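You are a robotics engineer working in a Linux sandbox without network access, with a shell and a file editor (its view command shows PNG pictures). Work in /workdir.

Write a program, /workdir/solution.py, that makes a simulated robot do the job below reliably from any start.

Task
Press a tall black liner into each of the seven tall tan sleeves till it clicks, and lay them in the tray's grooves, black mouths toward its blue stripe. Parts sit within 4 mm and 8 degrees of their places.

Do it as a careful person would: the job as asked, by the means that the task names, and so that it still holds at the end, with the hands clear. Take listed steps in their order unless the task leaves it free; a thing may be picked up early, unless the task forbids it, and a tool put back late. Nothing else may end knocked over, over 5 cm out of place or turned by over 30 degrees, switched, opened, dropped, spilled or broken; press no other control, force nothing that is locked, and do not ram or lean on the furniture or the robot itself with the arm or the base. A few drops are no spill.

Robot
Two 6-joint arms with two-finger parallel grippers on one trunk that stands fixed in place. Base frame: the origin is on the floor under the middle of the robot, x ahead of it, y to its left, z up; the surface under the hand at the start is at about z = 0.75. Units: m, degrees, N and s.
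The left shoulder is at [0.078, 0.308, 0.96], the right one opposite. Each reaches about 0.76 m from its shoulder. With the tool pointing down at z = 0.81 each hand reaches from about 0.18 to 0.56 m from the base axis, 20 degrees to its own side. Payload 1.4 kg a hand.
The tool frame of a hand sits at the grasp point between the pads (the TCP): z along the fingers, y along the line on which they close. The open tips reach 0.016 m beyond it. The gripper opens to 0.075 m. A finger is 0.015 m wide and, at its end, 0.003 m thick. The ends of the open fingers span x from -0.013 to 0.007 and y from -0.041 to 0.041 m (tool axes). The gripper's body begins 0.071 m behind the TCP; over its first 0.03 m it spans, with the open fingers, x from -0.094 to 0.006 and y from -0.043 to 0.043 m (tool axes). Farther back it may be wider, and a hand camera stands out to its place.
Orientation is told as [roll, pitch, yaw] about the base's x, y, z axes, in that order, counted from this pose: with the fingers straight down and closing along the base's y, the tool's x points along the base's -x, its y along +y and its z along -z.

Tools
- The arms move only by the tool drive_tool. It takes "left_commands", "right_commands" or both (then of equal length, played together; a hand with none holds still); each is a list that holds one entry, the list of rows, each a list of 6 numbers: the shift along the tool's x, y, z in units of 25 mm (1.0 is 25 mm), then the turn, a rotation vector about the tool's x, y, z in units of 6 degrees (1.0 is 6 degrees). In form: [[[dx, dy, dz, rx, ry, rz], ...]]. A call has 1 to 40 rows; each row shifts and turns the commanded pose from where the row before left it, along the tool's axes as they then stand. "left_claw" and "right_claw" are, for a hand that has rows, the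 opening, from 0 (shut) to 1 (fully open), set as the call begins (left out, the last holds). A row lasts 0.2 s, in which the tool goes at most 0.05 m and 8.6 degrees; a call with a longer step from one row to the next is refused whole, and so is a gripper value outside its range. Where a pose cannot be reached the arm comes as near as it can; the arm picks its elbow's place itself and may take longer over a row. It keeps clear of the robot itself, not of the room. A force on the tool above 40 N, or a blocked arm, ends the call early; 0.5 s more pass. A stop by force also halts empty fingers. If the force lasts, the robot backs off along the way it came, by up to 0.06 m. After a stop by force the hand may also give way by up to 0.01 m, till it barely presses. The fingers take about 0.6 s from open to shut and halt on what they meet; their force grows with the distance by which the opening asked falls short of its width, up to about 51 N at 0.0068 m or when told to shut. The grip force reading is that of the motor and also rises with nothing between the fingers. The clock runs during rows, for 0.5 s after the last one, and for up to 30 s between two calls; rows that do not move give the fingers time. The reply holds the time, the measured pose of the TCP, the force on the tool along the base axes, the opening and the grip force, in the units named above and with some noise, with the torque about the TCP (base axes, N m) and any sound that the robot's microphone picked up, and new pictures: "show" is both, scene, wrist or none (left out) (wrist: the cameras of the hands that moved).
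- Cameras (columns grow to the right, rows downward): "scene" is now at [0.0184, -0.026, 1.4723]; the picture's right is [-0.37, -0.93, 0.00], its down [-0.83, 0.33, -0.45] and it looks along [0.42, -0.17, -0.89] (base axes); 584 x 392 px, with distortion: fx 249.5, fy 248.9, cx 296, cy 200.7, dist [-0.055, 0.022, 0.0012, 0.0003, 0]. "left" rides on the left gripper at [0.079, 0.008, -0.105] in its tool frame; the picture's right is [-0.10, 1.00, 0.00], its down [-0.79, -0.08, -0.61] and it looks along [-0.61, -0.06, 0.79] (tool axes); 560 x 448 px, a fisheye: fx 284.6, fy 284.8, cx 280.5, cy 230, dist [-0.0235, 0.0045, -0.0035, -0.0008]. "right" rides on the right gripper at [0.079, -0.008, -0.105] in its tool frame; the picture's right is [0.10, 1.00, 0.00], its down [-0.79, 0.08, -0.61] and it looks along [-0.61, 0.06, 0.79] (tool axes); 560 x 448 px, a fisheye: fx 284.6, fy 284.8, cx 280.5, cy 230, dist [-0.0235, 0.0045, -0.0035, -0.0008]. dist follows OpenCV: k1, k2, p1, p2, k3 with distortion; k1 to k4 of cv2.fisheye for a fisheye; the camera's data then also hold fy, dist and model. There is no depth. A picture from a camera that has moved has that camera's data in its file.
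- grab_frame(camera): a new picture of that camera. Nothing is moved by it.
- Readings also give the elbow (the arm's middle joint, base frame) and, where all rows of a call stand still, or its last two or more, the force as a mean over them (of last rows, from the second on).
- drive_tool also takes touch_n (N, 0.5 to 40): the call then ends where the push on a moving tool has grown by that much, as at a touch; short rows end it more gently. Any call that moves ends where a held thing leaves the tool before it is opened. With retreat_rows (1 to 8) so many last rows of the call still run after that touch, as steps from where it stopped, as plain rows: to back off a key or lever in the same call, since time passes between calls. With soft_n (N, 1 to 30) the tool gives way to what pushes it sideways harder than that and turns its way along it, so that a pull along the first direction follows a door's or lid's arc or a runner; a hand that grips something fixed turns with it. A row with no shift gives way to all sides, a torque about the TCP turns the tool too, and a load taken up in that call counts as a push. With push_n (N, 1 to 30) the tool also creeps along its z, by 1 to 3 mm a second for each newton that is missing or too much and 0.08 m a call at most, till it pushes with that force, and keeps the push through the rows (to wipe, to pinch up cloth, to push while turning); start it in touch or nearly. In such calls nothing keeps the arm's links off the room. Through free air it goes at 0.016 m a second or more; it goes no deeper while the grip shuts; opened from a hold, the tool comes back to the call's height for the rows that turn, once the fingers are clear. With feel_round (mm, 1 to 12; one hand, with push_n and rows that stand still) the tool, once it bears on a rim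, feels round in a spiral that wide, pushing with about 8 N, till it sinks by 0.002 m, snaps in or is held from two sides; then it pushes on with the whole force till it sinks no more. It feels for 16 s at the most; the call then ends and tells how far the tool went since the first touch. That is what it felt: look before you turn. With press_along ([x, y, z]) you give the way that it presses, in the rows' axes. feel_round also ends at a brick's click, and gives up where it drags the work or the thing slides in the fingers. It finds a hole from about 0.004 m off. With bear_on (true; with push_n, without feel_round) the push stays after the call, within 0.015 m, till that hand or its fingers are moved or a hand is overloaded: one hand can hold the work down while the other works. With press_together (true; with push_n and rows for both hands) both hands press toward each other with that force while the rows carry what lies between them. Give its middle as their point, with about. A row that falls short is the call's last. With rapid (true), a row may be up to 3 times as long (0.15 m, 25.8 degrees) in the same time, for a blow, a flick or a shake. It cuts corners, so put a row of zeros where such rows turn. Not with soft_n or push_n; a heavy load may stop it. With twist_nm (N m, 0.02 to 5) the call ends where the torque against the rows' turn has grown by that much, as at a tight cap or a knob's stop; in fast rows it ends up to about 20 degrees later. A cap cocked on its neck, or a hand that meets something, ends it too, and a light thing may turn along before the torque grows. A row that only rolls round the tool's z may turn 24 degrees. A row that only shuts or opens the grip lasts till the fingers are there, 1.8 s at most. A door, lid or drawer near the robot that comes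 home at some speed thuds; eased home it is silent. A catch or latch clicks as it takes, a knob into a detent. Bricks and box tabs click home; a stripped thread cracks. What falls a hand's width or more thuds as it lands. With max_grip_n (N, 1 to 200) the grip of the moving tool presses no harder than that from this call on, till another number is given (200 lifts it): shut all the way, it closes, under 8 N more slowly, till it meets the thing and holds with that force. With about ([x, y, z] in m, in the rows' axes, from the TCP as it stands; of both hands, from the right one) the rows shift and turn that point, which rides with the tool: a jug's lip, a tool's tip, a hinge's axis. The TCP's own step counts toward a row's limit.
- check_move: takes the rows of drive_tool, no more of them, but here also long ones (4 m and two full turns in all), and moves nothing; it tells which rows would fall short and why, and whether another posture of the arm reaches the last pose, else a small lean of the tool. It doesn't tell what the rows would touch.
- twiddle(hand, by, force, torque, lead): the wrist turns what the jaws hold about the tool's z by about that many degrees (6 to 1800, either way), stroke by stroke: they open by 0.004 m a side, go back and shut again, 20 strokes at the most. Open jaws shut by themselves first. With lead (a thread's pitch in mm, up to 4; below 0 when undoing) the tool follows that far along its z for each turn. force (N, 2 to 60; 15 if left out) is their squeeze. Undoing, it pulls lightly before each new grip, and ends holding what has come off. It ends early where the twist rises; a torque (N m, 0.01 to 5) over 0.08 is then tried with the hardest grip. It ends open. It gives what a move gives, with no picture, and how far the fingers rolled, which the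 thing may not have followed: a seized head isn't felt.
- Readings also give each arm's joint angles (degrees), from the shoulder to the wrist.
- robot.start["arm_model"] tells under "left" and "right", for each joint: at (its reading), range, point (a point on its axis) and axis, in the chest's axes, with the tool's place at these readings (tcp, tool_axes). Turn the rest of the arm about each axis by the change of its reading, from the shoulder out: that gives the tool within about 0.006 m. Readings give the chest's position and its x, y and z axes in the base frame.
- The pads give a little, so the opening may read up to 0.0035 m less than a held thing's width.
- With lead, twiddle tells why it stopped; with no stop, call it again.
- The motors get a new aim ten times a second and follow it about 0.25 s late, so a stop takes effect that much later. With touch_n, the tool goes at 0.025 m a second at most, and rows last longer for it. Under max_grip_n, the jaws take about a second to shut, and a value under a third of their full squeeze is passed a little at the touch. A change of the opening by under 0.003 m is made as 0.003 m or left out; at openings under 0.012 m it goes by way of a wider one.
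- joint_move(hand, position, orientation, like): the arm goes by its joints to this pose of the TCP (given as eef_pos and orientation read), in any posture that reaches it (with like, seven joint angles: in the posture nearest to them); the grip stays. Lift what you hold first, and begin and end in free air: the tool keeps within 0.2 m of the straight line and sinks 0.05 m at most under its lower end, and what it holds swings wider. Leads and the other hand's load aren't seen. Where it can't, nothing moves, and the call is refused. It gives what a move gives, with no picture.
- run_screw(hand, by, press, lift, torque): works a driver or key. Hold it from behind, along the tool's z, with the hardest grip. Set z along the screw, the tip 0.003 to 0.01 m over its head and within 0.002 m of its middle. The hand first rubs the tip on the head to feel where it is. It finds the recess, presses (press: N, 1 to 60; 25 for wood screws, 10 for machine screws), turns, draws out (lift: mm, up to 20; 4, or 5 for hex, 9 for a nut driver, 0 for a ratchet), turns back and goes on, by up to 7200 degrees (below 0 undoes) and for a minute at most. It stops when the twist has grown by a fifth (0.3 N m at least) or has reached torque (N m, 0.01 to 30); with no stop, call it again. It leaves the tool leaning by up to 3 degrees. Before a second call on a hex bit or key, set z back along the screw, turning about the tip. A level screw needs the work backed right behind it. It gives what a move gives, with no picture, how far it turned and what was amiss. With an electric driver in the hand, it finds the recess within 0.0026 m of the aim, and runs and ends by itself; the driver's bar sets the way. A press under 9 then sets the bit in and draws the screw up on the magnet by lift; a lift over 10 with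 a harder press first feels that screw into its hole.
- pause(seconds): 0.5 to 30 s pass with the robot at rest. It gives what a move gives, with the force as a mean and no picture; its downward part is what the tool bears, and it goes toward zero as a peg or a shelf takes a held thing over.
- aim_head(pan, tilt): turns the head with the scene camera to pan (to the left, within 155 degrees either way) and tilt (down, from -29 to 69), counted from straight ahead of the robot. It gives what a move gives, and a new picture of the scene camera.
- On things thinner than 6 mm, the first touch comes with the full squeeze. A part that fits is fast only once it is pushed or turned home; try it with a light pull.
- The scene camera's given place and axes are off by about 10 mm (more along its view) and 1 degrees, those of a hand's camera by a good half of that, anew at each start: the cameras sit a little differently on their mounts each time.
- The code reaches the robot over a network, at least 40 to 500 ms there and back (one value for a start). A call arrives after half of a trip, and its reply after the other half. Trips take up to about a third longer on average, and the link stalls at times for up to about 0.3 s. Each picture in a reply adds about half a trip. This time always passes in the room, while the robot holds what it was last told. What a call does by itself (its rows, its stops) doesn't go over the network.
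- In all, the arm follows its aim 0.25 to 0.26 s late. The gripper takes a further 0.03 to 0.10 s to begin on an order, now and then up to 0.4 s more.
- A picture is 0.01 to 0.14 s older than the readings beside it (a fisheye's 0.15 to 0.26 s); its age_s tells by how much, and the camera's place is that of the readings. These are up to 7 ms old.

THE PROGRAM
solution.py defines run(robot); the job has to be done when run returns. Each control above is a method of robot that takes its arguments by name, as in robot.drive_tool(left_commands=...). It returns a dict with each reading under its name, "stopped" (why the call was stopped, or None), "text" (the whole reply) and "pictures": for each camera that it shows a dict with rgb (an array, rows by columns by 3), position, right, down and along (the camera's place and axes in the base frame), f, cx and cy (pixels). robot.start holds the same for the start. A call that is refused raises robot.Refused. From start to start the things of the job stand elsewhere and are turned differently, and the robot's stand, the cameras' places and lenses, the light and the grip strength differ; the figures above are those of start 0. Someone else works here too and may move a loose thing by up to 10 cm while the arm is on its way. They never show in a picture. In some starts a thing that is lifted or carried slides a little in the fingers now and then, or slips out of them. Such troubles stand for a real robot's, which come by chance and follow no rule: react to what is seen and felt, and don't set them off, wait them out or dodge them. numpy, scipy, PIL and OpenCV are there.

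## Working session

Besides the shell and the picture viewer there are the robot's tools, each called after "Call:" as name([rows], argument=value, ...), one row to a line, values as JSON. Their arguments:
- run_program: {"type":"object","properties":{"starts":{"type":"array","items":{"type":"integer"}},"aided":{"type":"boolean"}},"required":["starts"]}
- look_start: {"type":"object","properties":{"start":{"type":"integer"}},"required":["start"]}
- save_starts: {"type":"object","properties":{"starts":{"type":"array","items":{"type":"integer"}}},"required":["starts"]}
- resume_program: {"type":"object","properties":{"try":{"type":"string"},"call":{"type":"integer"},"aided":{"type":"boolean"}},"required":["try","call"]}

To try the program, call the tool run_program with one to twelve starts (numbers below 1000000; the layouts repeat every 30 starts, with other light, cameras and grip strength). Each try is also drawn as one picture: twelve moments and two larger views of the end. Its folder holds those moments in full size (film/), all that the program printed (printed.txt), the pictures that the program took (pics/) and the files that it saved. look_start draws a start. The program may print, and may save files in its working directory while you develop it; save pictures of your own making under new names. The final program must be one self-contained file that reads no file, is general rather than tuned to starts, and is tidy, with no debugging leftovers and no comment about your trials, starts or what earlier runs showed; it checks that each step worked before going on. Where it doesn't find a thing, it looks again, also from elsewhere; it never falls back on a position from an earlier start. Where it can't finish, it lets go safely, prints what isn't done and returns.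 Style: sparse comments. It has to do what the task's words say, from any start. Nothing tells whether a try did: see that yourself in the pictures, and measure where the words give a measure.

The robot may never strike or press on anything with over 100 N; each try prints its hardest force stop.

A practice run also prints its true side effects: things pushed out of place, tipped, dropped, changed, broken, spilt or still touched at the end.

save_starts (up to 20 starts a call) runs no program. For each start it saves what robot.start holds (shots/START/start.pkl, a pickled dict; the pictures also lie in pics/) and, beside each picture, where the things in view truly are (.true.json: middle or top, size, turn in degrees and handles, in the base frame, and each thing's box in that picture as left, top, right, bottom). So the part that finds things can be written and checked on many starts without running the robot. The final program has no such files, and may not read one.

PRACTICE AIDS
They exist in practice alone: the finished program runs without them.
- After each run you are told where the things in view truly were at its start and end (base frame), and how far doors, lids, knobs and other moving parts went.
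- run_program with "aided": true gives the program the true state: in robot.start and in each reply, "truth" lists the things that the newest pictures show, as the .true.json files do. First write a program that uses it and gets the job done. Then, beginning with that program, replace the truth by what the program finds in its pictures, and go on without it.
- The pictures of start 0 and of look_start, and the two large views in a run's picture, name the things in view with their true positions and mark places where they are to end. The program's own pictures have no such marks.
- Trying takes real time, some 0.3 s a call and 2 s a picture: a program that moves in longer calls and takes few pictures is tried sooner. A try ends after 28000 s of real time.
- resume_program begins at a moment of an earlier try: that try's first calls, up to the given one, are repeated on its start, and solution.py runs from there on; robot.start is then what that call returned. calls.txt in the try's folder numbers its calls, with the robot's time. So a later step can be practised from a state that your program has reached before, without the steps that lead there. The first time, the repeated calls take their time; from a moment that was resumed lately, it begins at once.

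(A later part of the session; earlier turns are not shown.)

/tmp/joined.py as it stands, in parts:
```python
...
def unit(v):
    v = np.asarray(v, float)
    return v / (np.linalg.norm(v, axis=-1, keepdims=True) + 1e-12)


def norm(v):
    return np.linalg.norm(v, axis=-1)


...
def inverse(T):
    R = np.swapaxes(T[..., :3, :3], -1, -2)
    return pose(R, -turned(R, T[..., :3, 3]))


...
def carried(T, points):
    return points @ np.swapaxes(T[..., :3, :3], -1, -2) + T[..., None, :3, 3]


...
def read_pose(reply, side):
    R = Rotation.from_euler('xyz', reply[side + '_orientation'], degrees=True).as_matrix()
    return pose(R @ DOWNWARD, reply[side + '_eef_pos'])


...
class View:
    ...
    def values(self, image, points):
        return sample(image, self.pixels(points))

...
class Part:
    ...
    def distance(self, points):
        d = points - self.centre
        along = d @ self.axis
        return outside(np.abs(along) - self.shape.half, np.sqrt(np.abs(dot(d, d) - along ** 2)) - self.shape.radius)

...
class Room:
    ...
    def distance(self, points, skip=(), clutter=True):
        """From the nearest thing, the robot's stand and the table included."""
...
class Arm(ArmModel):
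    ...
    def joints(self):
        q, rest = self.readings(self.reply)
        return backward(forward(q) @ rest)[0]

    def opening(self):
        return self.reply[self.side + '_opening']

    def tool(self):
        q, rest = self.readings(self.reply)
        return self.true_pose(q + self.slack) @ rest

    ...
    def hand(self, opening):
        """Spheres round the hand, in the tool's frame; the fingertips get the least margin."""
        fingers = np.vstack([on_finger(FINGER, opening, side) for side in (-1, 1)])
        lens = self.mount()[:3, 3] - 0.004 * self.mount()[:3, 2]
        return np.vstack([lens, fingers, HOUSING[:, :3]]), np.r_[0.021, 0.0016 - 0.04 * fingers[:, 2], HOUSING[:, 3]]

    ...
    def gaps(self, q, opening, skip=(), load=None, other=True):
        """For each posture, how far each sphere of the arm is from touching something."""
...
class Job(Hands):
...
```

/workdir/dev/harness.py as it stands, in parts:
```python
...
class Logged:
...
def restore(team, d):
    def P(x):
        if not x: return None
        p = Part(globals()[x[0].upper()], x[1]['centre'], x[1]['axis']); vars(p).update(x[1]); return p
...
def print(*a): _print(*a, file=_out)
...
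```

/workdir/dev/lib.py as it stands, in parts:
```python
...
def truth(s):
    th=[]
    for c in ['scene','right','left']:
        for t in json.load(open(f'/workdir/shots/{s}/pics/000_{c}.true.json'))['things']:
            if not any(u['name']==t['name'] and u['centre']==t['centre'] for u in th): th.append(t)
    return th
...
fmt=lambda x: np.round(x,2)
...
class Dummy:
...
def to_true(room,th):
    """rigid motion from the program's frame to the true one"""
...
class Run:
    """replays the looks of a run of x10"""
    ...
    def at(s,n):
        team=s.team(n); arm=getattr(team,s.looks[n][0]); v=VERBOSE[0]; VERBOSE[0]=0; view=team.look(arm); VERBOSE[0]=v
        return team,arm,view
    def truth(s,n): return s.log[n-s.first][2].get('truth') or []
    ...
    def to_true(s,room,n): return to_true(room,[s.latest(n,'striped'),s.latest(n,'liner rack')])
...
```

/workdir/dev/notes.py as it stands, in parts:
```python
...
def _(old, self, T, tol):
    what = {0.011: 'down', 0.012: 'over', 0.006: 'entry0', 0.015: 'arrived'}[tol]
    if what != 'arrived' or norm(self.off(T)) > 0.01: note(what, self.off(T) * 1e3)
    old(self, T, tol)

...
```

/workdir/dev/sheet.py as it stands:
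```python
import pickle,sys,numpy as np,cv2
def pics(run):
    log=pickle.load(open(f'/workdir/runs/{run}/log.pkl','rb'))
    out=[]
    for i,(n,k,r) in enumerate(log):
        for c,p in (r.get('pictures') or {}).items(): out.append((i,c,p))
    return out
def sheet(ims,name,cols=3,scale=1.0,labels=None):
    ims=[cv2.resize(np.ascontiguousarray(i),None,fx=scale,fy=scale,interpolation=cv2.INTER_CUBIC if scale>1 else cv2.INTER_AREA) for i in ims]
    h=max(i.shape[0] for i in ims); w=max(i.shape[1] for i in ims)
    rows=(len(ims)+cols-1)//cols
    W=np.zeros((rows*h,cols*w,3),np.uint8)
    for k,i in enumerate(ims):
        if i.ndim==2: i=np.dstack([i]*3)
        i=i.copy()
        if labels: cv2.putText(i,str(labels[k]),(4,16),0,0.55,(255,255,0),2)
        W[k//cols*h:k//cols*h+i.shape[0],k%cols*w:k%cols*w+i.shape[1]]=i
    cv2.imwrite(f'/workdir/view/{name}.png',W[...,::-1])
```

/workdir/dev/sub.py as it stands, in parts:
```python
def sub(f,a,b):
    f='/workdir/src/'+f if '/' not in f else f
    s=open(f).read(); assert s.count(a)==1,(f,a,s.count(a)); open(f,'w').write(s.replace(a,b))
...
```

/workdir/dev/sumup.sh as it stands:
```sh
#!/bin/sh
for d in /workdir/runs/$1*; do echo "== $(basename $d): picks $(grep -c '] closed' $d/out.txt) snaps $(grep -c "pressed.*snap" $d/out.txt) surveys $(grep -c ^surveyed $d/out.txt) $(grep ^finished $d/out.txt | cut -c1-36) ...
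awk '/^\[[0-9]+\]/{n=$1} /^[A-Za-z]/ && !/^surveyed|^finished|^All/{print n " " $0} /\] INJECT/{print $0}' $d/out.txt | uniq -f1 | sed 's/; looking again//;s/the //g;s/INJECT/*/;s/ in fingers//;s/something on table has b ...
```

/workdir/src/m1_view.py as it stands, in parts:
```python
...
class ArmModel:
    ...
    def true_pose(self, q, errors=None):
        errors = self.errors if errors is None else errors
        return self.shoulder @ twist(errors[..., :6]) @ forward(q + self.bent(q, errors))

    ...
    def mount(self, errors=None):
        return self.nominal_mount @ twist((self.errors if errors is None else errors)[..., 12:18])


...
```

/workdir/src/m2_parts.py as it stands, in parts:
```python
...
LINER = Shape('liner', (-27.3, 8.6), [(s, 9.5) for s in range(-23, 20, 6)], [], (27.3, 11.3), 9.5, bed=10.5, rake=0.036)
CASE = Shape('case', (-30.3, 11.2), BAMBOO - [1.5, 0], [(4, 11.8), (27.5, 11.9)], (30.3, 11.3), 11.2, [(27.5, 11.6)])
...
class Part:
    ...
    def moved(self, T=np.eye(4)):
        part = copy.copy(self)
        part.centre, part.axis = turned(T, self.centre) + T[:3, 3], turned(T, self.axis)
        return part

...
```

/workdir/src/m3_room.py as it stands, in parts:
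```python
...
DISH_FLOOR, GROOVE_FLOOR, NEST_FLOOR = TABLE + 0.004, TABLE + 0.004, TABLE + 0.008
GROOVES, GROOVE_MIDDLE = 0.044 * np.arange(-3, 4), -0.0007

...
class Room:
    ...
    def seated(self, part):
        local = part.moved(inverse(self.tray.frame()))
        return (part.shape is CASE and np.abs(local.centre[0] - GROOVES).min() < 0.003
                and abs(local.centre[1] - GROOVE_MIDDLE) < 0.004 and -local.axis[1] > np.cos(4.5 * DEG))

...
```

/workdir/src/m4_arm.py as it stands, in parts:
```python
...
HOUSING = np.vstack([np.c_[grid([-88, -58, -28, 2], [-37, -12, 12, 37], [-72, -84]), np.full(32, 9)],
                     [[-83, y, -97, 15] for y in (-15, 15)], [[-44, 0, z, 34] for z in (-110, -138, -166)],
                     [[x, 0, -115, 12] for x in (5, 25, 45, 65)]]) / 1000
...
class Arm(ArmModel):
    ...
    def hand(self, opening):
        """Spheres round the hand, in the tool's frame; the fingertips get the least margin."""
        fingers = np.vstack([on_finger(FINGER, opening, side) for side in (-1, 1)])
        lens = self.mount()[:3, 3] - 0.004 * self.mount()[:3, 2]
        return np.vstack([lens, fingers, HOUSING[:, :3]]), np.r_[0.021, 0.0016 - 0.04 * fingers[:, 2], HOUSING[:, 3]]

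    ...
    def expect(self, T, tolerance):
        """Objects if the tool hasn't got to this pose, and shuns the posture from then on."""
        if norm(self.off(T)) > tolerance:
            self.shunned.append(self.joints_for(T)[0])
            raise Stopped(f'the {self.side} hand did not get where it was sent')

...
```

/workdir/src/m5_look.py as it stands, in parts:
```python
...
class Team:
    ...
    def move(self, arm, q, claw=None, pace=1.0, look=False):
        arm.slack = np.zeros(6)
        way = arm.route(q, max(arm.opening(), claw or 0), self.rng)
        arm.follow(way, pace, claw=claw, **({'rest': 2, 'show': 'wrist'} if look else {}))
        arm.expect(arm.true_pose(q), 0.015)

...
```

```bash
cd /workdir/dev; cat > q3.py <<'E'
from lib import *
for a in sys.argv[2:]:
    s,n1=map(int,a.split(':')); R=Run(f'{sys.argv[1]}_start{s}'); n0=max(n for n in R.looks if n<n1-1)
    team,arm,v=R.at(n0); room=team.room
    tgt=min(room.parts,key=lambda p:norm(p.centre-arm.tool()[:3,3]))
    print(a,'target',tgt.shape.name,tgt.centre*1e3,arm.side,'held',arm.held and arm.held.shape.name,'R',fmt(arm.tool()[:3,:3].T).tolist())
    for n in range(n0,n1+2):
        for b in team.arms: b.reply=R.log[n][2]
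        q=arm.joints()+arm.slack
        g=arm.gaps(q[None],arm.opening(),(tgt,),other=False)[0]; pts,rad=arm.hand(arm.opening())
        k=np.argsort(g)[:2]; P=carried(arm.tool(),pts)
        print(n,round(arm.opening()*1e3),R.log[n][2][arm.side+'_ft_force'],[(round(float(g[i])*1e3,1),fmt(pts[i]*1e3).round().tolist(),fmt(P[i]*1e3).round().tolist()) for i in k if i<len(pts)])
E
OMP_NUM_THREADS=1 python q3.py 033 3015:181 3013:532; grep -n "^\[53[0-4]\]\|^\[52[5-9]\]" ../runs/033_start3013/out.txt | cut -c1-200
```

```text
3015:181 target case [477.61 -45.72 789.72] right held None R [[-0.31, -0.12, -0.94], [-0.34, 0.94, -0.0], [0.89, 0.32, -0.33]]
176 51 [-0.2, -0.1, 1.3] [(44.5, [74.0, -16.0, -103.0], [357.0, -108.0, 824.0]), (62.3, [65.0, 0.0, -115.0], [344.0, -95.0, 836.0])]
177 51 [-1.6, -1.0, 1.5] [(29.3, [74.0, -16.0, -103.0], [356.0, -107.0, 807.0]), (46.3, [65.0, 0.0, -115.0], [343.0, -95.0, 820.0])]
178 51 [-1.1, -1.7, 2.2] [(15.8, [74.0, -16.0, -103.0], [357.0, -106.0, 791.0]), (30.1, [65.0, 0.0, -115.0], [344.0, -93.0, 803.0])]
179 51 [-1.0, 0.6, 3.2] [(10.8, [74.0, -16.0, -103.0], [359.0, -107.0, 783.0]), (22.3, [65.0, 0.0, -115.0], [345.0, -95.0, 795.0])]
180 51 [-2.1, -2.0, 4.9] [(10.0, [74.0, -16.0, -103.0], [358.0, -106.0, 783.0]), (22.0, [65.0, 0.0, -115.0], [345.0, -94.0, 795.0])]
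181 51 [-4.0, -2.0, 9.5] [(11.6, [74.0, -16.0, -103.0], [362.0, -104.0, 783.0]), (22.7, [65.0, 0.0, -115.0], [348.0, -92.0, 795.0])]
182 23 [-2.0, -0.8, 6.1] [(12.0, [74.0, -16.0, -103.0], [362.0, -104.0, 783.0]), (23.2, [65.0, 0.0, -115.0], [348.0, -92.0, 795.0])]
3013:532 target liner [ 473.7  -187.46  760.61] right held None R [[-0.12, 0.98, 0.18], [0.84, 0.0, 0.54], [0.52, 0.22, -0.82]]
527 48 [0.1, 1.3, 1.0] [(38.8, [-4.0, -24.0, 16.0], [454.0, -178.0, 794.0]), (39.6, [-4.0, -27.0, 16.0], [452.0, -178.0, 792.0])]
528 28 [2.6, 0.2, 1.3] [(25.2, [-4.0, -14.0, 16.0], [463.0, -176.0, 783.0]), (26.3, [-4.0, -17.0, 16.0], [460.0, -176.0, 781.0])]
529 28 [-1.6, -1.0, 2.0] [(12.4, [-4.0, -17.0, 16.0], [461.0, -179.0, 763.0]), (13.1, [-4.0, 14.0, 16.0], [487.0, -178.0, 780.0])]
530 28 [-1.0, 0.9, 0.7] [(1.4, [-4.0, -17.0, 16.0], [460.0, -178.0, 752.0]), (2.1, [-4.0, 14.0, 16.0], [486.0, -177.0, 769.0])]
531 28 [-6.6, -2.2, 8.2] [(0.7, [-4.0, -17.0, 16.0], [460.0, -176.0, 752.0]), (1.4, [-4.0, 14.0, 16.0], [486.0, -176.0, 768.0])]
532 18 [0.2, -1.6, 2.8] [(0.3, [-4.0, 9.0, 16.0], [487.0, -174.0, 767.0]), (2.0, [-4.0, 12.0, 16.0], [490.0, -174.0, 769.0])]
533 18 [0.1, 0.4, -1.7] [(32.8, [-4.0, -12.0, 16.0], [464.0, -178.0, 794.0]), (32.8, [-4.0, -9.0, 16.0], [466.0, -178.0, 795.0])]
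532:[525] look right {0: 44, 1: 142, 2: 26} [0.12, 0.02, 0.05, 0.13, 0.01, 0.11] 
533:[525] confirmed sleeve [0.6, 1.0] [0.26, -0.01, 0.07] 0.3 0.97
535:[525] fetch right liner [473.7, -187.46, 760.61] [-0.02, 1.0, 0.03] grip [-0.98, -0.0, 0.17] [15.45, 0.0, 11.74] 0.02 [7.3, 32.73, 41.8, -18.94, 6.7, 98.32]
536:[527] look right {0: 64, 1: 68, 2: 20} [-0.02, -0.07, 0.03, 0.03, -0.05, -0.11] 
537:[527] confirmed liner [0.77, 0.78] [1.66, -0.22, 0.06] 0.56 0.77
538:[528] over [1.14, -1.47, -0.12]
539:[531] down [1.27, -1.21, -0.63]
540:[532] closed 18.2
541:[533] look right {0: 63, 2: 21} [-0.02, 0.01, 0.01, 0.03, -0.02, -0.08] 
542:[533] held 0.0 [0.47, 0.93] [-13.44, 0.03, 13.09] [0.98, -0.0, 0.18] 0.77
546:[533] deliver mat [360.0, -380.0, 760.5] [-0.17, 0.98, 0.04] [-25.76, 35.77, 21.5, 40.28, 8.64, 55.92]
547:[534] look right {} [0.0, 0.0, 0.0, 0.0, 0.0, 0.0] 
548:[534] held 0.86 [0.47, 0.86] [-13.44, 0.03, 13.09] [0.98, -0.0, 0.18] 0.77
```

```bash
cd /workdir/dev; cat > q10.py <<'E'
from lib import *
rows=[]
for d in sorted(glob.glob('/workdir/runs/027_*')+glob.glob('/workdir/runs/03[0-3]_*')):
    try: R=Run(d.split('/')[-1])
    except Exception: continue
    team=Job(Dummy(R.begin)); ls=sorted(R.looks)
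    for n,(name,k,r) in enumerate(R.log):
        if n<=ls[0] or name!='drive_tool': continue
        side='left' if 'left_commands' in k else 'right'
        T=read_pose(r,side)
        if carried(T,np.array([[.079,0,-.105]]))[0,2]>.84: continue
        m=max(x for x in ls if x<=n)
        restore(team,dict(copy.deepcopy(R.looks[m][1]),mat=None,clutter=[])); arm=getattr(team,side); arm.reply=r
        T=arm.tool(); room=team.room; room.parts=[]
        p=carried(T,np.array([[.079,.008*arm.sign,-.105]]))
        D=lambda p: room.distance(p,clutter=False)
        dist=D(p)[0]
        if dist<.034:
            g=-(D(p+1e-4*np.eye(3))-dist)/1e-4
            rows.append((dist*1e3,*(T[:3,:3].T@unit(g)*[1,arm.sign,1]),p[0,2]*1e3,r[side+'_ft_force'][2],d[-13:],n))
last=None
best={}
for r in rows:
    key=(r[6],r[7]//8)
    if key not in best or r[0]<best[key][0]: best[key]=r
print(len(best))
for r in sorted(best.values())[:45]: print(fmt(np.array(r[:6])),r[6:])
E
OMP_NUM_THREADS=1 python q10.py
```

```text
240
[ 15.75   0.11  -0.79   0.61 772.24  -2.5 ] ('032_start2015', 499)
[ 16.11   0.84  -0.49  -0.23 773.46   2.1 ] ('030_start1017', 300)
[ 16.45   0.78  -0.53  -0.31 772.56  14.7 ] ('030_start1017', 304)
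[ 18.32   0.83  -0.01   0.55 768.32   0.9 ] ('031_start2001', 930)
[ 18.58   0.67  -0.04  -0.74 832.97  -0.5 ] ('032_start2022', 320)
[ 18.61   0.67  -0.04  -0.74 834.5    1.1 ] ('032_start2022', 317)
[ 18.95   0.32   0.76   0.57 775.36   0.6 ] ('032_start2022', 480)
[ 19.54   0.87  -0.     0.5  769.54   0.6 ] ('033_start3015', 78)
[ 19.54   0.2    0.81   0.55 773.21   1.7 ] ('s/027_start14', 455)
[ 19.65   0.71  -0.     0.7  785.65   1.3 ] ('031_start2022', 812)
[ 19.71   0.2    0.81   0.55 773.36   0.4 ] ('s/027_start14', 456)
[ 19.84   0.7   -0.09  -0.7  836.43  -0.7 ] ('032_start2022', 282)
[ 19.91   0.32   0.75   0.57 776.01   1.1 ] ('s/027_start14', 544)
[ 19.93   0.86  -0.01   0.51 773.93   1.3 ] ('030_start1017', 551)
[ 19.95   0.29   0.78   0.56 775.23  -2.6 ] ('032_start2022', 479)
[ 20.05   0.35   0.74   0.57 776.48   2.2 ] ('s/027_start14', 543)
[ 20.27   0.88   0.     0.48 770.27   1.4 ] ('032_start2027', 566)
[ 20.45   0.7   -0.09  -0.71 836.01   1.  ] ('032_start2022', 288)
[ 20.56   0.82   0.     0.57 770.56   1.5 ] ('031_start2026', 618)
[ 20.89   0.1    0.82   0.56 773.56   0.5 ] ('032_start2007', 702)
[ 20.92   0.72  -0.     0.7  786.92   0.1 ] ('031_start2022', 1030)
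[ 21.58   0.94   0.01   0.34 771.58  -0.2 ] ('030_start1018', 247)
[ 21.61   0.87  -0.48  -0.11 778.91   3.  ] ('031_start2019', 272)
[ 21.82   0.71  -0.02  -0.7  835.66   0.4 ] ('031_start2022', 708)
[ 21.87   0.86   0.     0.51 771.87   0.3 ] ('032_start2001', 515)
[ 22.06   0.89  -0.36  -0.29 778.22   4.9 ] ('033_start3015', 180)
[ 22.69   0.94  -0.01   0.34 772.69   4.1 ] ('033_start3013', 494)
[ 22.74   0.71  -0.04  -0.7  835.34  -0.2 ] ('s/027_start12', 380)
[ 23.21   0.86  -0.     0.51 773.21   2.  ] ('033_start3018', 356)
[ 23.23   0.62  -0.04  -0.78 826.47  -1.8 ] ('031_start2022', 173)
[ 23.32   0.37  -0.86  -0.35 830.2    0.7 ] ('032_start2015', 606)
[ 23.34   0.86  -0.     0.52 773.34   0.1 ] ('032_start2001', 278)
[ 23.41   0.75  -0.61  -0.27 773.96   3.  ] ('033_start3004', 376)
[ 23.49   0.57   0.52   0.64 785.06   1.9 ] ('032_start2003', 818)
[ 23.59   0.94   0.     0.34 773.59   2.1 ] ('033_start3013', 241)
[ 23.65   0.86  -0.     0.5  773.65   1.3 ] ('030_start1011', 219)
[ 23.67   0.85  -0.     0.52 773.67   0.4 ] ('031_start2001', 407)
[ 23.68   0.86  -0.     0.5  773.68  -1.  ] ('031_start2001', 177)
[ 23.73   0.86  -0.     0.51 773.73   2.9 ] ('030_start1010', 302)
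[ 23.78   0.46  -0.04  -0.89 822.62  -2.  ] ('s/027_start12', 386)
[ 23.84   0.86   0.01   0.51 773.84   0.3 ] ('030_start1011', 309)
[ 23.95   0.35  -0.87  -0.34 832.87   0.2 ] ('032_start2015', 732)
[ 23.97   0.94   0.     0.34 773.97  -0.6 ] ('033_start3004', 551)
[ 24.07   0.69  -0.04  -0.73 826.09   1.  ] ('s/027_start12', 592)
[ 24.12   0.55   0.4    0.73 790.91   1.6 ] ('s/027_start13', 205)
```

```bash
cd /workdir/dev; cat > _e.py <<'E'
from sub import *
V,P,R,A,K,H,J='m1_view.py','m2_parts.py','m3_room.py','m4_arm.py','m5_look.py','m6_hand.py','m7_job.py'
sub(A,'lens = self.mount()[:3, 3] - 0.004 * self.mount()[:3, 2]','camera = self.nominal_mount[:3, 3] - 0.008 * self.nominal_mount[:3, 2]')
sub(A,'np.vstack([lens, fingers, HOUSING[:, :3]]), np.r_[0.021, 0.0016 - 0.04 * fingers[:, 2], HOUSING[:, 3]]','np.vstack([camera, fingers, HOUSING[:, :3]]), np.r_[0.021, 0.0016 - 0.04 * fingers[:, 2], HOUSING[:, 3]]')
sub(K,'arm.expect(arm.true_pose(q), 0.015)','arm.expect(arm.true_pose(q), 0.022)')
sub(R,'0.044 * np.arange(-3, 4), -0.0007','0.044 * np.arange(-3, 4), -0.001')
sub(R,'abs(local.centre[1] - GROOVE_MIDDLE) < 0.004','abs(local.centre[1] - GROOVE_MIDDLE) < 0.0028')
sub('/workdir/dev/notes.py',"0.015: 'arrived'","0.022: 'arrived'")
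E
python _e.py; cat > q11.py <<'E'
from lib import *
import re
for d in sorted(glob.glob(f'/workdir/runs/{sys.argv[1]}_*')):
    R=Run(d.split('/')[-1]); team=Job(Dummy(R.begin)); prev=None; txt=open(d+'/out.txt').read()
    for n in sorted(R.looks):
        side,dd=R.looks[n]; restore(team,dict(copy.deepcopy(dd),mat=None,clutter=[])); arm=getattr(team,side); arm.reply=R.log[n][2]
        if not arm.held: prev=None; continue
        try: W=R.to_true(team.room,n)
        except Exception: continue
        T=W@arm.tool(); name='liner' if arm.held.shape is LINER else 'tan'
        c=arm.held.moved(T).at(-.0015*(arm.held.shape is CASE))
        ts=[t for t in R.truth(n) if name in t['name'] and 'tall' in t['name']]
        if not ts: continue
        t=min(ts,key=lambda t:norm(c-t['centre'])); p=carried(inverse(T),np.array([t['centre']]))[0]*1e3
        if norm(c-t['centre'])>.04: continue
        dt=t['tilt']-np.degrees(np.arccos(arm.held.moved(T).axis[2]))
        slid=bool(re.search(rf'\[{n}\] held.*\nthe \w+ (slid|is held)',txt))
        if slid or prev is not None and (norm(p-prev[0])>5.5 or abs(dt-prev[1])>7): print(d[-4:],n,'SLID'*slid,arm.held.shape.name,'true in tool',p.round(1),'was',prev and prev[0].round(1),'belief',(arm.held.centre*1e3).round(1),'dtilt',round(dt),prev and round(prev[1]))
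        prev=p,dt
E
OMP_NUM_THREADS=1 python q11.py 033
```

```text
3011 102 SLID sleeve true in tool [-6.5 -0.7 19.2] was [-3.8  0.3 19.7] belief [-4.   0.  18.2] dtilt 1 -1
3011 608 SLID liner true in tool [-7.4 -0.6 19.9] was [-7.1 -0.5 18.9] belief [-6.4  0.  16.7] dtilt -4 -1
3013 364 SLID liner true in tool [7.7 0.3 7.2] was None belief [7.2 0.  7.5] dtilt 0 None
3015 119 SLID liner true in tool [-5.   0.8 16.8] was [-5.1 -1.9 16.7] belief [-4.4  0.  16.6] dtilt 1 1
3015 120  liner true in tool [-4.5 -4.7 15.4] was [-5.   0.8 16.8] belief [-4.4  0.  16.6] dtilt 1 1
3015 135 SLID liner true in tool [-7.1 -1.2 19.1] was [-6.1 -3.  17.5] belief [-6.3  0.1 17.2] dtilt -1 -1
3015 183 SLID case true in tool [29.8  1.2 18.1] was None belief [27.6  0.  17.4] dtilt 1 None
3015 185  case true in tool [28.8  1.  22.3] was [29.8  1.2 18.1] belief [27.6  0.  17.4] dtilt -7 1
3015 476 SLID case true in tool [-10.8   0.   25.4] was [-14.   -0.8  27.4] belief [-11.5  -0.   25.5] dtilt -3 1
3018 167 SLID case true in tool [-2.   1.2 20.1] was None belief [-0.6  0.  18. ] dtilt 0 None
3018 621 SLID liner true in tool [-8.3  1.1 19.3] was None belief [-7.8  0.  18.7] dtilt 0 None
3029 486  sleeve true in tool [-17.5   1.3  22.4] was [-10.5  -0.7  22.4] belief [-14.   -0.1  23.5] dtilt 0 -1
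```

```bash
cd /workdir/dev; sh sumup.sh 030 | cut -c1-300; cd ..; cat src/m*.py > solution.py; python -m py_compile solution.py; wc solution.py; grep -n "open(\|pickle\|truth" solution.py
```

```text
== 030_start1009: picks 26 snaps 7 surveys 2 finished 7 calls 667 clock 1533.0 cp
[145] liner did not go in;[573] sleeve slid;
== 030_start1010: picks 25 snaps 7 surveys 2 finished 7 calls 635 clock 1387.6 cp
[544] liner did not go in;
== 030_start1011: picks 32 snaps 7 surveys 2 finished 7 calls 754 clock 1668.2 cp
[50] liner slid;[78] liner did not go in;
== 030_start1012: picks 38 snaps 7 surveys 1 finished 7 calls 816 clock 1851.6 cp

== 030_start1013: picks 33 snaps 7 surveys 1 finished 7 calls 692 clock 1717.6 cp

== 030_start1014: picks 33 snaps 7 surveys 2 finished 7 calls 738 clock 1859.2 cp

== 030_start1015: picks 34 snaps 7 surveys 2 finished 7 calls 746 clock 1850.4 cp
[346] case slid;[625] liner was missed;[694] case slid;
== 030_start1016: picks 33 snaps 7 surveys 3 finished 7 calls 749 clock 1635.8 cp
[169] case did not stay where it was put;[650] liner did not go in;
== 030_start1017: picks 23 snaps 7 surveys 1 finished 7 calls 571 clock 1236.9 cp
[305] case slid;
== 030_start1018: picks 27 snaps 7 surveys 1 finished 7 calls 619 clock 1364.0 cp

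== 030_start1019: picks 34 snaps 6 surveys 20 finished 6 calls 1182 clock 3764.1 c
[170] case slid;[547] sleeve does not sit in nest as it should;[598] right arm was stopped: stopped in row 23 (right hand):;[624] sleeve does not sit in nest as it should;[1181] Not done: only 6 of 7 sleeves have a liner and lie in;
== 030_start1020: picks 34 snaps 7 surveys 1 finished 7 calls 725 clock 1640.2 cp
[283] sleeve slid;
 1967 11898 99412 solution.py
```

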